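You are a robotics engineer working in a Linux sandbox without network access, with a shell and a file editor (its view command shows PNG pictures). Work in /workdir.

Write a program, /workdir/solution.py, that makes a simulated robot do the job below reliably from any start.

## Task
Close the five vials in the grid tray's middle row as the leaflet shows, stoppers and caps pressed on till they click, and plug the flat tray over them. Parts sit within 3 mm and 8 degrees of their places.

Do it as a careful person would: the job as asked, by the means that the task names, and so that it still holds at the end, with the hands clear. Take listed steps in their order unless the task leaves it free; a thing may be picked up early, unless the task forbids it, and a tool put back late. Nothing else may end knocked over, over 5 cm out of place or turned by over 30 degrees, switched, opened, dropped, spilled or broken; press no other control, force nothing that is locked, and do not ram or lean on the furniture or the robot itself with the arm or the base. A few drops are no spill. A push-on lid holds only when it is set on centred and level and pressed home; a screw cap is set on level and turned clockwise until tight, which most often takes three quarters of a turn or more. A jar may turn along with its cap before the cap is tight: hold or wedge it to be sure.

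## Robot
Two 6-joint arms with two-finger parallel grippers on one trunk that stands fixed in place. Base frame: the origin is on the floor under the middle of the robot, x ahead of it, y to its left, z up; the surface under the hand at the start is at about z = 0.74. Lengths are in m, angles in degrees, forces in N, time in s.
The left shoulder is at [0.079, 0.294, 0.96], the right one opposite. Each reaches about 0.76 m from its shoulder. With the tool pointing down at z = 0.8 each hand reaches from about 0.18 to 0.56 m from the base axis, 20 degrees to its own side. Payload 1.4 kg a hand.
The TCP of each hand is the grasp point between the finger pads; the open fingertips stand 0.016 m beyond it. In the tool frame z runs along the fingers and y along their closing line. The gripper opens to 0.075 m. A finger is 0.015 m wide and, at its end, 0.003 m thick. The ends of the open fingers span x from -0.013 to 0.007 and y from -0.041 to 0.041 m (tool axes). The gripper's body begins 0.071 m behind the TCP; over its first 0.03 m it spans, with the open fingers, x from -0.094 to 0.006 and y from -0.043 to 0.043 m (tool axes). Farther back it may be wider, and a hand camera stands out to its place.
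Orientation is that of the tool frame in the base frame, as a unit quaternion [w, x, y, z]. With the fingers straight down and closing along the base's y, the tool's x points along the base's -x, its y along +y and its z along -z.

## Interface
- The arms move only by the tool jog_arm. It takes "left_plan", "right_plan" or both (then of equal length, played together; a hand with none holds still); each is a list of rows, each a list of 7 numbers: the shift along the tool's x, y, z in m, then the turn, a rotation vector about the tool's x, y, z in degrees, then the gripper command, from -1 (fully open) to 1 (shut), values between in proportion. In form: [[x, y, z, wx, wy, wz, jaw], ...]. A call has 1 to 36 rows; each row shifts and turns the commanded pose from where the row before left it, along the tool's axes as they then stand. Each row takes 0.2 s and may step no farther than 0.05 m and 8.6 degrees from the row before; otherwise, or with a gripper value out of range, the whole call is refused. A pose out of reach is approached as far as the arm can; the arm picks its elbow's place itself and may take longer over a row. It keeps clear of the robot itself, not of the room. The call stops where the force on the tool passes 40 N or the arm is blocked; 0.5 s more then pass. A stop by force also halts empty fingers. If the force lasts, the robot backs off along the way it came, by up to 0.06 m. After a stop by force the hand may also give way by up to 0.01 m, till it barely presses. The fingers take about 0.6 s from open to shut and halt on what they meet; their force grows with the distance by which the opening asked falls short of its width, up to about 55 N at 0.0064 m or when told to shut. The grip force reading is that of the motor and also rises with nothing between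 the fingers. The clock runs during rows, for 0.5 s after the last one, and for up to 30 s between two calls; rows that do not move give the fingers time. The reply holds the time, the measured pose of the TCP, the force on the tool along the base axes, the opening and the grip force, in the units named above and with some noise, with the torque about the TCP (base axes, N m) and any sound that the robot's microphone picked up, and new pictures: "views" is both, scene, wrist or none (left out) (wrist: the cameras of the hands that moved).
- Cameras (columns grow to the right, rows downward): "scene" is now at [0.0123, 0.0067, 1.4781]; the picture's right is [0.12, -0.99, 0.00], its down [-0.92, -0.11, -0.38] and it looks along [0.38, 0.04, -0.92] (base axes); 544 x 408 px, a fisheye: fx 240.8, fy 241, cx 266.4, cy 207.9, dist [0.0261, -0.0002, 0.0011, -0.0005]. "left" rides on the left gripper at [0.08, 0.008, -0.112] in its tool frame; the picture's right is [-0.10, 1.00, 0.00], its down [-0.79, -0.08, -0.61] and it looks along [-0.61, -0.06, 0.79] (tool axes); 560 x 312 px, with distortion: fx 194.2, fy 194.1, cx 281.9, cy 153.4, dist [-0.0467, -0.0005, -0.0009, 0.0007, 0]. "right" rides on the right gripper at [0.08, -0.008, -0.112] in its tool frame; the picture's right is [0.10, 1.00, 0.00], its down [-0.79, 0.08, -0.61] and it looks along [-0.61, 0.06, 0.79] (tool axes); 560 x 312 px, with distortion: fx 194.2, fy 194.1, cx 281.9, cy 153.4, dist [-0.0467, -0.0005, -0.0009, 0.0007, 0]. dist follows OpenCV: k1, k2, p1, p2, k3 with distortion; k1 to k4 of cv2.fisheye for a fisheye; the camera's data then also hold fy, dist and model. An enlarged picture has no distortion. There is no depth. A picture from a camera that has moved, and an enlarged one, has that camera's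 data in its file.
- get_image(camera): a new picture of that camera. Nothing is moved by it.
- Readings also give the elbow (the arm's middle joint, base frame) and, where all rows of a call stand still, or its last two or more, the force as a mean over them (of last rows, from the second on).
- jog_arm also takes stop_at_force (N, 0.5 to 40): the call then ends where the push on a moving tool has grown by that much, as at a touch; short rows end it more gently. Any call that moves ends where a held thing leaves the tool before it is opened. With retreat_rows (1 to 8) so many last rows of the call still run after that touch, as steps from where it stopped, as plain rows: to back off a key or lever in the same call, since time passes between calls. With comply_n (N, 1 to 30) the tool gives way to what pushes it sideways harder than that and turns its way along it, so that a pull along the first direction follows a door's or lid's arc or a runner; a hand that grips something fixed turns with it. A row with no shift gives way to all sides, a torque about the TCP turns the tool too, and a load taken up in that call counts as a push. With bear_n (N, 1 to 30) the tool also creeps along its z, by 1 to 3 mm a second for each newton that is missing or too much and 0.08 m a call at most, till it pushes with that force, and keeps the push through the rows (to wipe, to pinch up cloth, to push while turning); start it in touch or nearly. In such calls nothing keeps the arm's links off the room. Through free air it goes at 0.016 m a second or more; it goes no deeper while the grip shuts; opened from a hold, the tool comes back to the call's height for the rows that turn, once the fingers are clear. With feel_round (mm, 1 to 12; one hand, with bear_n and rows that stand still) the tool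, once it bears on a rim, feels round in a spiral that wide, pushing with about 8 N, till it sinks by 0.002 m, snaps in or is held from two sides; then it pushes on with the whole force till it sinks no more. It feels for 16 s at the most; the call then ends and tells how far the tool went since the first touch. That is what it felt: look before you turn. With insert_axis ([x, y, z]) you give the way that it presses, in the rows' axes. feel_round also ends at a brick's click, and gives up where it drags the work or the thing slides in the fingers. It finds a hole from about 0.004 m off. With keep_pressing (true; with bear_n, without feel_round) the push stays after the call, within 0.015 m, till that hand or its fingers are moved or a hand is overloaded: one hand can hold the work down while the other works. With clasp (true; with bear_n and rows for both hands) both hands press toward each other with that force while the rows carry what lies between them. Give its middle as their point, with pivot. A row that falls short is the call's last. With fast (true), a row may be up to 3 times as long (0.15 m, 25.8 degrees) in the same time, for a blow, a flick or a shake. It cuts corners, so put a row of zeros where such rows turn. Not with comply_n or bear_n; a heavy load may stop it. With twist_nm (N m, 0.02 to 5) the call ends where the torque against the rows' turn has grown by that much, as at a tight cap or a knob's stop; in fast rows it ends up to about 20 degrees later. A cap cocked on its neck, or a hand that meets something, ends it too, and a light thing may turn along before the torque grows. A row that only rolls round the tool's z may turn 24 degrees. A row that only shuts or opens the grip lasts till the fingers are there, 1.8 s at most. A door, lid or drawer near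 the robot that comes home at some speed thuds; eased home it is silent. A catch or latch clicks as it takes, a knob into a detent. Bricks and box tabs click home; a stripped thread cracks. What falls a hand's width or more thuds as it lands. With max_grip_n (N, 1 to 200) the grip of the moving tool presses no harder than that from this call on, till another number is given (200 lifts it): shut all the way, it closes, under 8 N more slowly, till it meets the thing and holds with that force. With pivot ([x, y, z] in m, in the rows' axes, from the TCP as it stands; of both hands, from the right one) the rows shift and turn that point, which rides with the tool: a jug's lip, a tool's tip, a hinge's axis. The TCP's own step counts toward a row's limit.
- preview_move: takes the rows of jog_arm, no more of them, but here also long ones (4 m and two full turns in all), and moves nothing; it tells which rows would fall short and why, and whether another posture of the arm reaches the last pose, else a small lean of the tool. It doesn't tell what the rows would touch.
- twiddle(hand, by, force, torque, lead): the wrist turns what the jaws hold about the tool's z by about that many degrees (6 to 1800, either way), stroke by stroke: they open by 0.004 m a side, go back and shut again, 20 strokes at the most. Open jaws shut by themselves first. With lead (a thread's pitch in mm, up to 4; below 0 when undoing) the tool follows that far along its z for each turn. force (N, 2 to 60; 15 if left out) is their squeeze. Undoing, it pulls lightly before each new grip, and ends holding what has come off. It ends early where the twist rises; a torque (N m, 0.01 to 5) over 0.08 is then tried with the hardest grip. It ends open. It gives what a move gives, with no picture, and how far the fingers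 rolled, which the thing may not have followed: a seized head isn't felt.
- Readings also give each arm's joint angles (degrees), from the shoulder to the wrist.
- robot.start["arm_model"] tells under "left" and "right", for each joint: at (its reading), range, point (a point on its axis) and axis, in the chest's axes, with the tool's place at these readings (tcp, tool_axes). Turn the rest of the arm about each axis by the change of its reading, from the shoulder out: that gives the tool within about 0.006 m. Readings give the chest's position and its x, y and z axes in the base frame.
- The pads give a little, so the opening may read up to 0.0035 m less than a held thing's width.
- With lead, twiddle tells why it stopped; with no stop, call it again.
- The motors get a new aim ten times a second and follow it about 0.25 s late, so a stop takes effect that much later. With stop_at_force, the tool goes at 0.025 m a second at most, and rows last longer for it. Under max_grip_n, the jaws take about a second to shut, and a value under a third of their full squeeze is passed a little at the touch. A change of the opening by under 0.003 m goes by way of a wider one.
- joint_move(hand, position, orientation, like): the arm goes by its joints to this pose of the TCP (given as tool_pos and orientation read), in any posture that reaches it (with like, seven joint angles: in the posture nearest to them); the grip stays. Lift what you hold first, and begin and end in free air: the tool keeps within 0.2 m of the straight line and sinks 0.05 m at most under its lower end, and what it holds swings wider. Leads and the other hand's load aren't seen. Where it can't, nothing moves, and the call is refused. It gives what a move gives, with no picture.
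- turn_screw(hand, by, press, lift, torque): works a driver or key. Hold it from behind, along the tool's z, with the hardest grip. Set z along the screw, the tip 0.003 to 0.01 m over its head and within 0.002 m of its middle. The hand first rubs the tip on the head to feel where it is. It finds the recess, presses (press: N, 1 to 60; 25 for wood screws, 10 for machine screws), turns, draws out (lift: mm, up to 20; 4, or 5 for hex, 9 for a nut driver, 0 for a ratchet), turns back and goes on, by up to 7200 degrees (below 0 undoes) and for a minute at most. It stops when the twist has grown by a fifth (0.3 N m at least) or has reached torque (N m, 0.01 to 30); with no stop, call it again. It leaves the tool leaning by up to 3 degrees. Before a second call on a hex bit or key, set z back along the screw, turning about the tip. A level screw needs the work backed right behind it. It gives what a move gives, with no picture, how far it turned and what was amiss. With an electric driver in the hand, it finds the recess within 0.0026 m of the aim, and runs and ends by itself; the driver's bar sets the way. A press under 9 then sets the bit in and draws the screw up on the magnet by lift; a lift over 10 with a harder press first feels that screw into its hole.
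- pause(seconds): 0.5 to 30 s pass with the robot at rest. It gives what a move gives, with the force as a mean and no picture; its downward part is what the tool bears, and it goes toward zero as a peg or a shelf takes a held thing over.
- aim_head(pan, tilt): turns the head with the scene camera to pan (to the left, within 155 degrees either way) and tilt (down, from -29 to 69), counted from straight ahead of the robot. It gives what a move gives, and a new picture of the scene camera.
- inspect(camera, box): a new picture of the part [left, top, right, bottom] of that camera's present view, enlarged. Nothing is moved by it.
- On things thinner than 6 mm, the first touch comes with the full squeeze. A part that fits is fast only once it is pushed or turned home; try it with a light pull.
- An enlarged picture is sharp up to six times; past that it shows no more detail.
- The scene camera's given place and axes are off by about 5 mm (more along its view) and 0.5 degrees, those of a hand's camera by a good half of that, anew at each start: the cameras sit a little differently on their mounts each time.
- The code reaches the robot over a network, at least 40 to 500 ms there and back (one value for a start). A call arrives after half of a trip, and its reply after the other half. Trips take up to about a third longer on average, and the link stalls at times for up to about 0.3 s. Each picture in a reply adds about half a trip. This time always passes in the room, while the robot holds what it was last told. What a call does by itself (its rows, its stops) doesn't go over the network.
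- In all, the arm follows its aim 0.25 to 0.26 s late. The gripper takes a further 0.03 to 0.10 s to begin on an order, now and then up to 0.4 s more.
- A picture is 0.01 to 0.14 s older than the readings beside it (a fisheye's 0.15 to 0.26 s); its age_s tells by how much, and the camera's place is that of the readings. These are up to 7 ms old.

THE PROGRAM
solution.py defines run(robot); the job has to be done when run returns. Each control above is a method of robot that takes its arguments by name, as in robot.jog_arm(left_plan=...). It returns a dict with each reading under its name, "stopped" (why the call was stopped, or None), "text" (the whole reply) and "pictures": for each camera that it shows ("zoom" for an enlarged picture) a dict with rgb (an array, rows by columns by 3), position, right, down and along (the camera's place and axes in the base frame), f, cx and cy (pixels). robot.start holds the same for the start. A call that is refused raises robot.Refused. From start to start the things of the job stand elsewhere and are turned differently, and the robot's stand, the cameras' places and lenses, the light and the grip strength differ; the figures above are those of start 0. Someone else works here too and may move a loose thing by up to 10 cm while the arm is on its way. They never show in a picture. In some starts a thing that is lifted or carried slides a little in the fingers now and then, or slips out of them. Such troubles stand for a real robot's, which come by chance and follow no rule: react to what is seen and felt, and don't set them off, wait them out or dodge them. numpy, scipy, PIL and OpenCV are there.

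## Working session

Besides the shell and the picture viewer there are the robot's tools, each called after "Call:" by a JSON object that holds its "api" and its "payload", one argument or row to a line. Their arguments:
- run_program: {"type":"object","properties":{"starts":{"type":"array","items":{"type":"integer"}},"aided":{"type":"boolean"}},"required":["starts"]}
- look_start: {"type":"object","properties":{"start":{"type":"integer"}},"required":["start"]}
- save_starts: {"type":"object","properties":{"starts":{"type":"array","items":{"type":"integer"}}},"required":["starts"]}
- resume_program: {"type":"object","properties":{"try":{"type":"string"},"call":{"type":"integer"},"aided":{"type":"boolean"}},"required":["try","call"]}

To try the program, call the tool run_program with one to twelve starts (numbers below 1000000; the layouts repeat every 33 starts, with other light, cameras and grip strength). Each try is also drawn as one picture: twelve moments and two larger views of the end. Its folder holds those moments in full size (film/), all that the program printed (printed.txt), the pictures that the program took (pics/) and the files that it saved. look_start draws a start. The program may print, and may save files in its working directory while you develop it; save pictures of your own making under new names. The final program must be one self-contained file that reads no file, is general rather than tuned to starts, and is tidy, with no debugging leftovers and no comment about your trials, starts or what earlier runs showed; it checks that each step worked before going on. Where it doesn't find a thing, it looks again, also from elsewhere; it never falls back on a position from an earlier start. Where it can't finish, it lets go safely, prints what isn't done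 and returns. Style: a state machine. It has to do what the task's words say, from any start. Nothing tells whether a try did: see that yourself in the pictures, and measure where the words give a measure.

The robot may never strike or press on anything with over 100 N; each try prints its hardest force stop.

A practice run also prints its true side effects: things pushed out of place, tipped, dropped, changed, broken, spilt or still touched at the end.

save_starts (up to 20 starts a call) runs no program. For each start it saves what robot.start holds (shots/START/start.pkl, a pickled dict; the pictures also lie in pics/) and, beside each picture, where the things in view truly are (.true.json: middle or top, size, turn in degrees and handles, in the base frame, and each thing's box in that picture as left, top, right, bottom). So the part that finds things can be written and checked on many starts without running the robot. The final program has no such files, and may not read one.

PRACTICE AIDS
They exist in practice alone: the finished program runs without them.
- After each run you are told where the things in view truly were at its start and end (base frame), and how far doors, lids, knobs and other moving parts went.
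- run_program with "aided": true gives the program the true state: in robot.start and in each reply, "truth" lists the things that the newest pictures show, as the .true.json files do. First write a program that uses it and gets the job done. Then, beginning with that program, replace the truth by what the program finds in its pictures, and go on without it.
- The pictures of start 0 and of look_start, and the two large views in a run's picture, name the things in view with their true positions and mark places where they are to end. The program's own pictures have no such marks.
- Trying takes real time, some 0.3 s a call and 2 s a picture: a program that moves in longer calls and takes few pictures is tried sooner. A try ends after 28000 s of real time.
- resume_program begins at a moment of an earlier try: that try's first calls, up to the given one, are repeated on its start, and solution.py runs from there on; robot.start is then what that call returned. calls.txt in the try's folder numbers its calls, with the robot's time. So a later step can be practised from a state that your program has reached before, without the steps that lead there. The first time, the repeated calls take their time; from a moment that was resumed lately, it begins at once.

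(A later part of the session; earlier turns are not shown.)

View /workdir/pics/seq95.png

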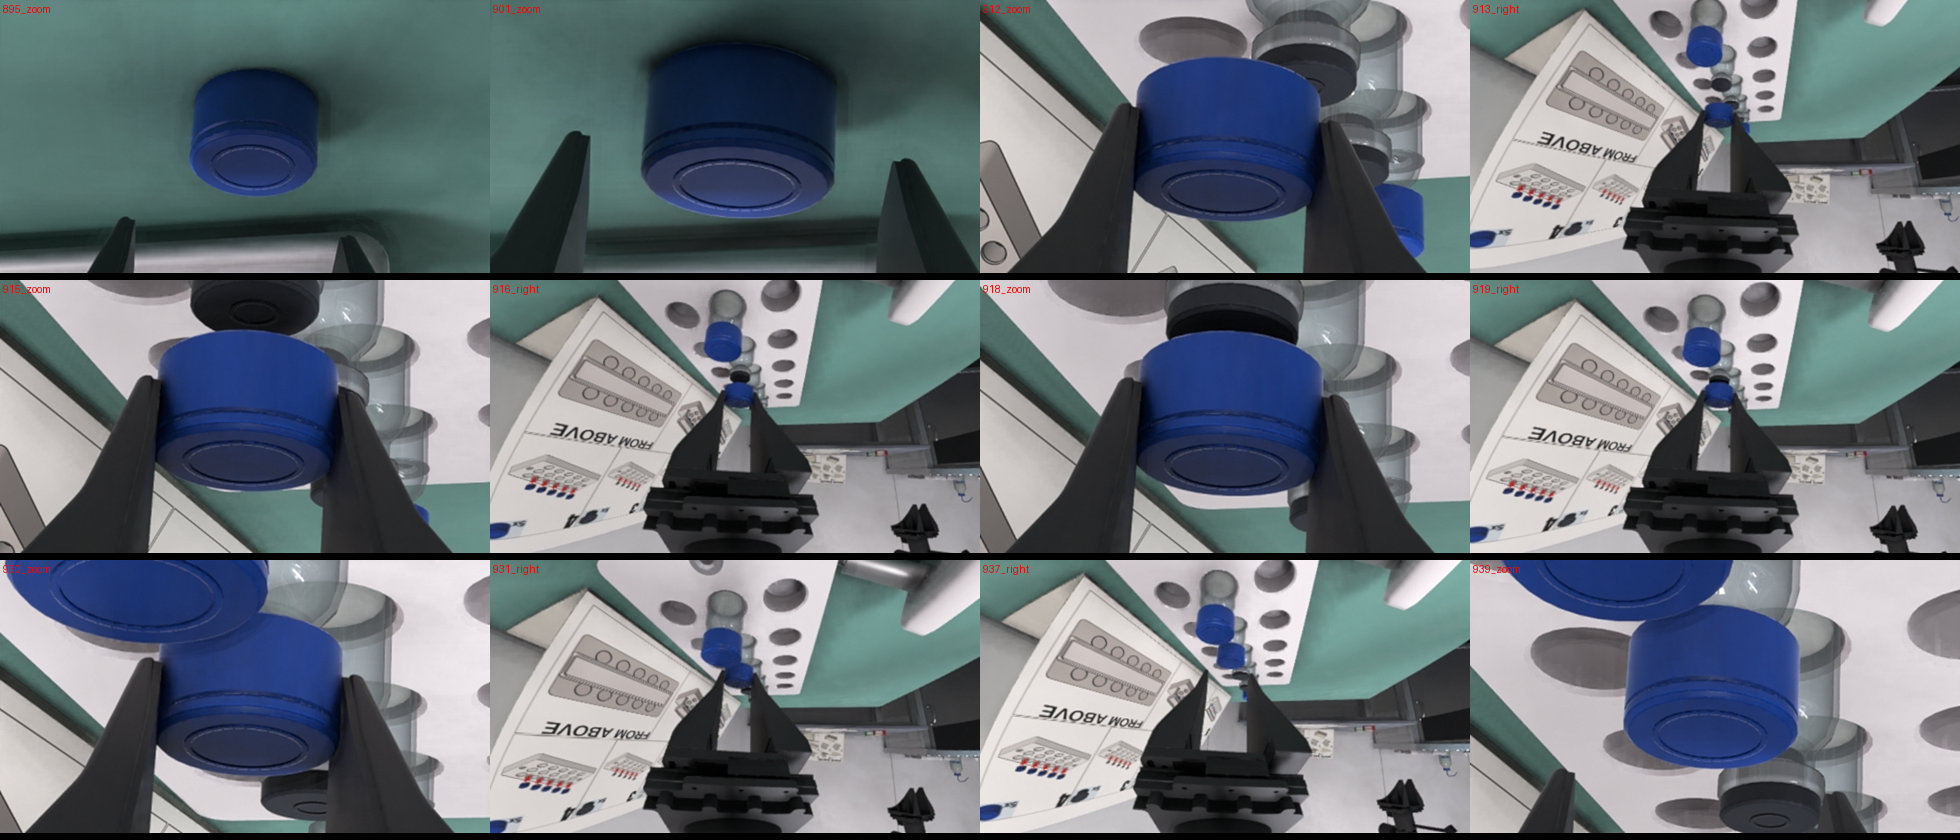

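View /workdir/pics/all44.png

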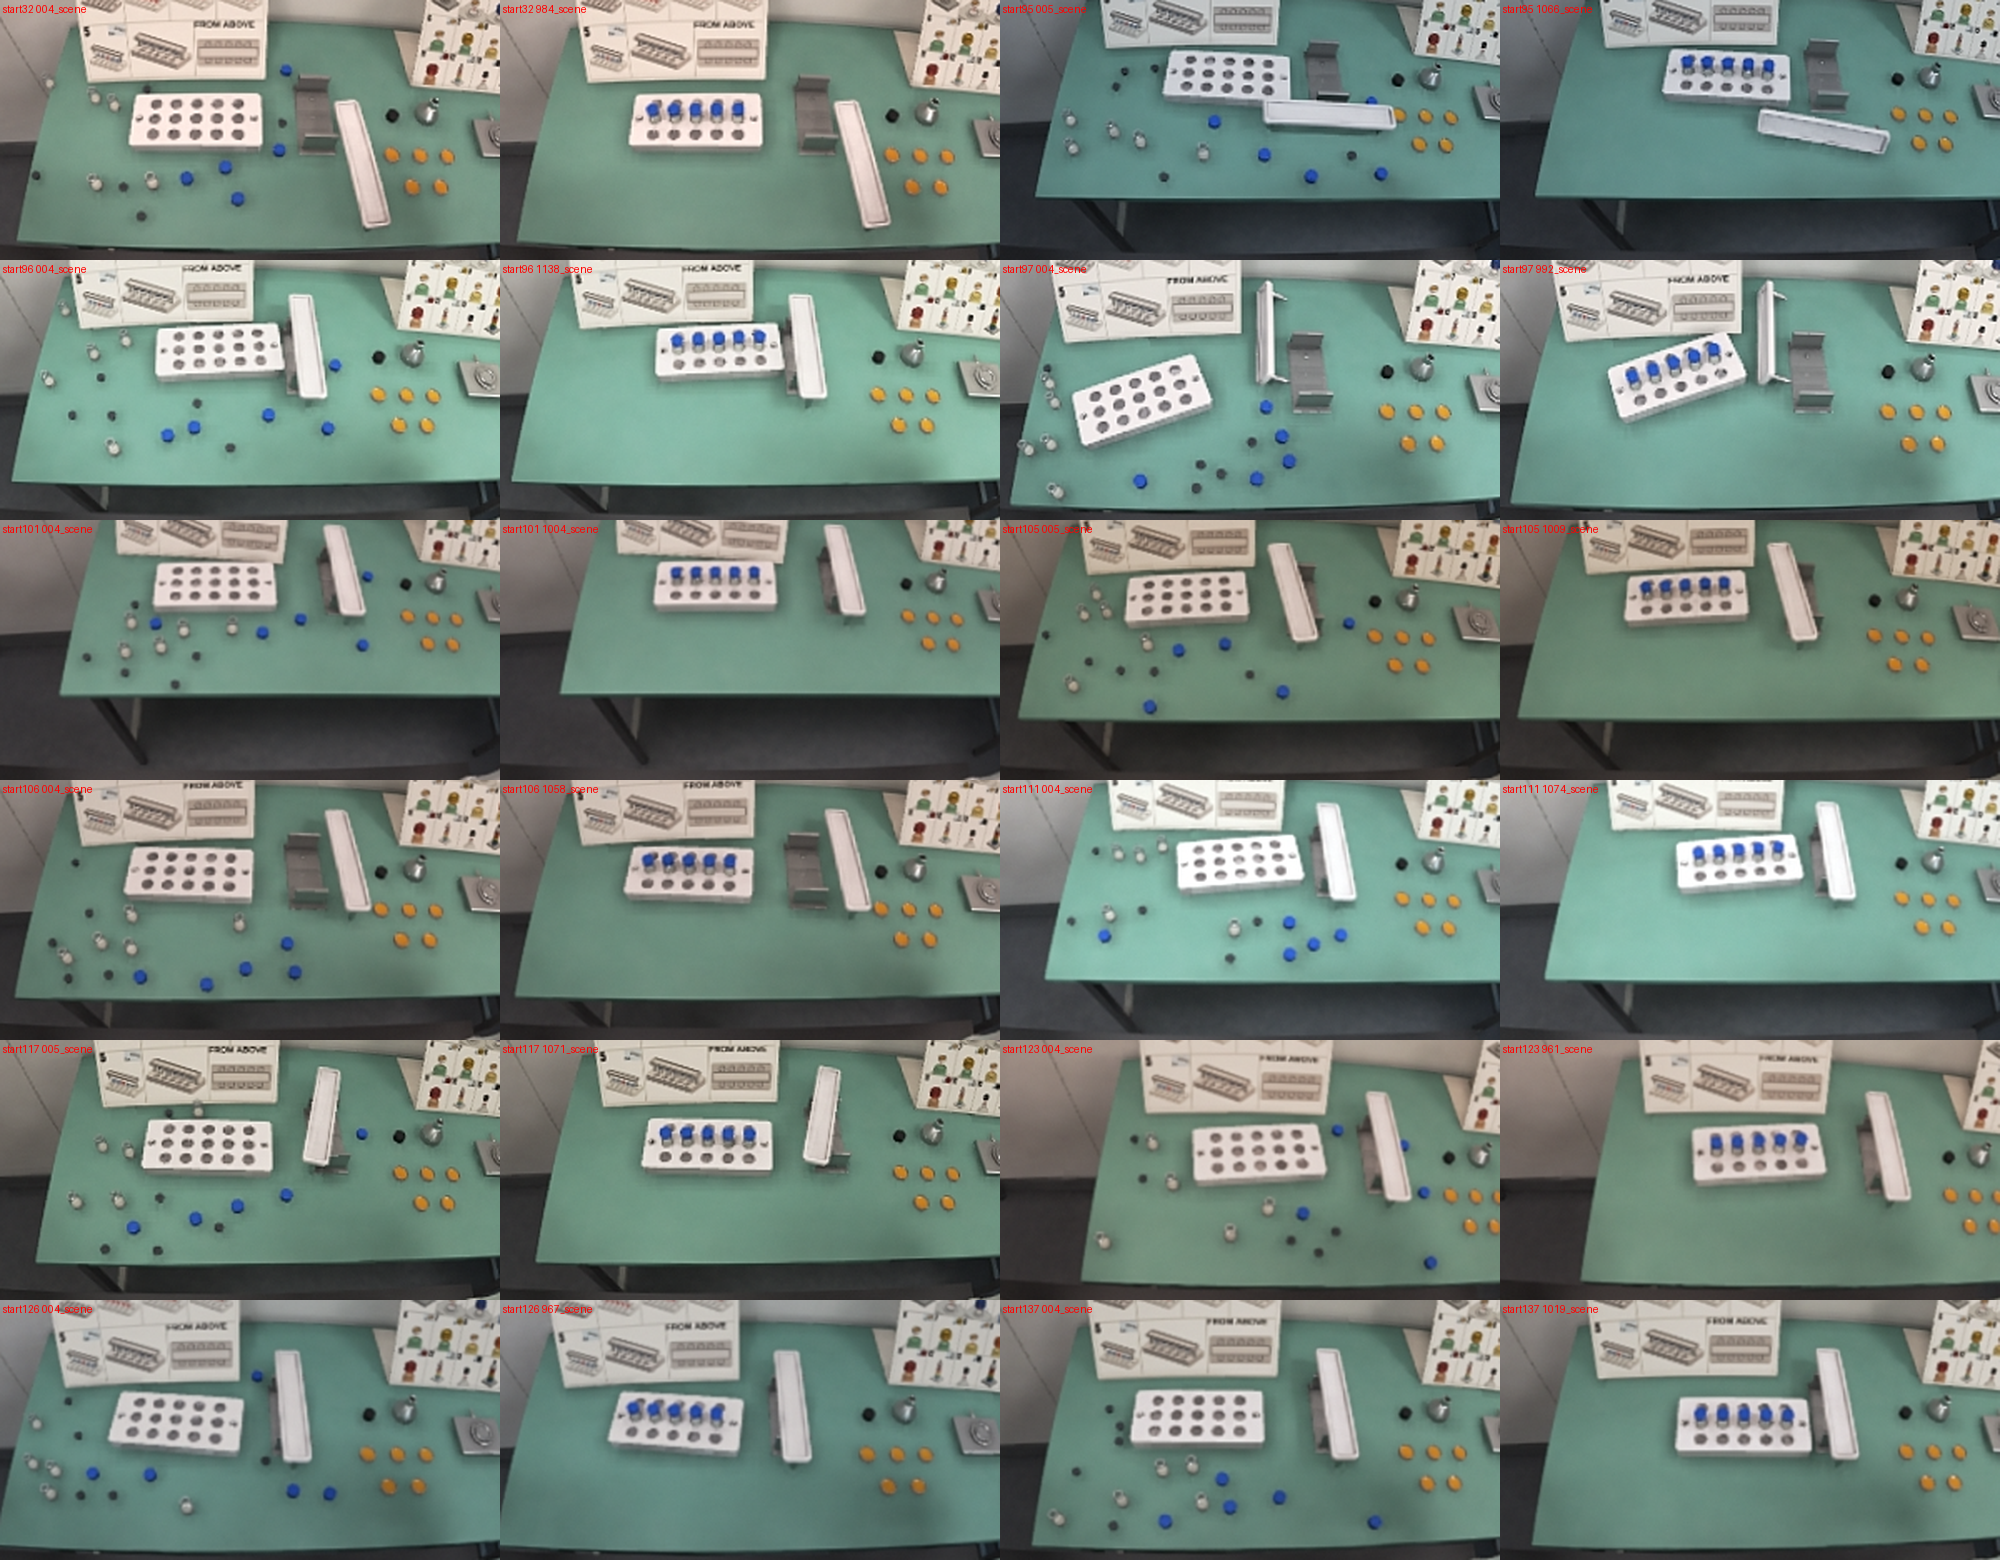

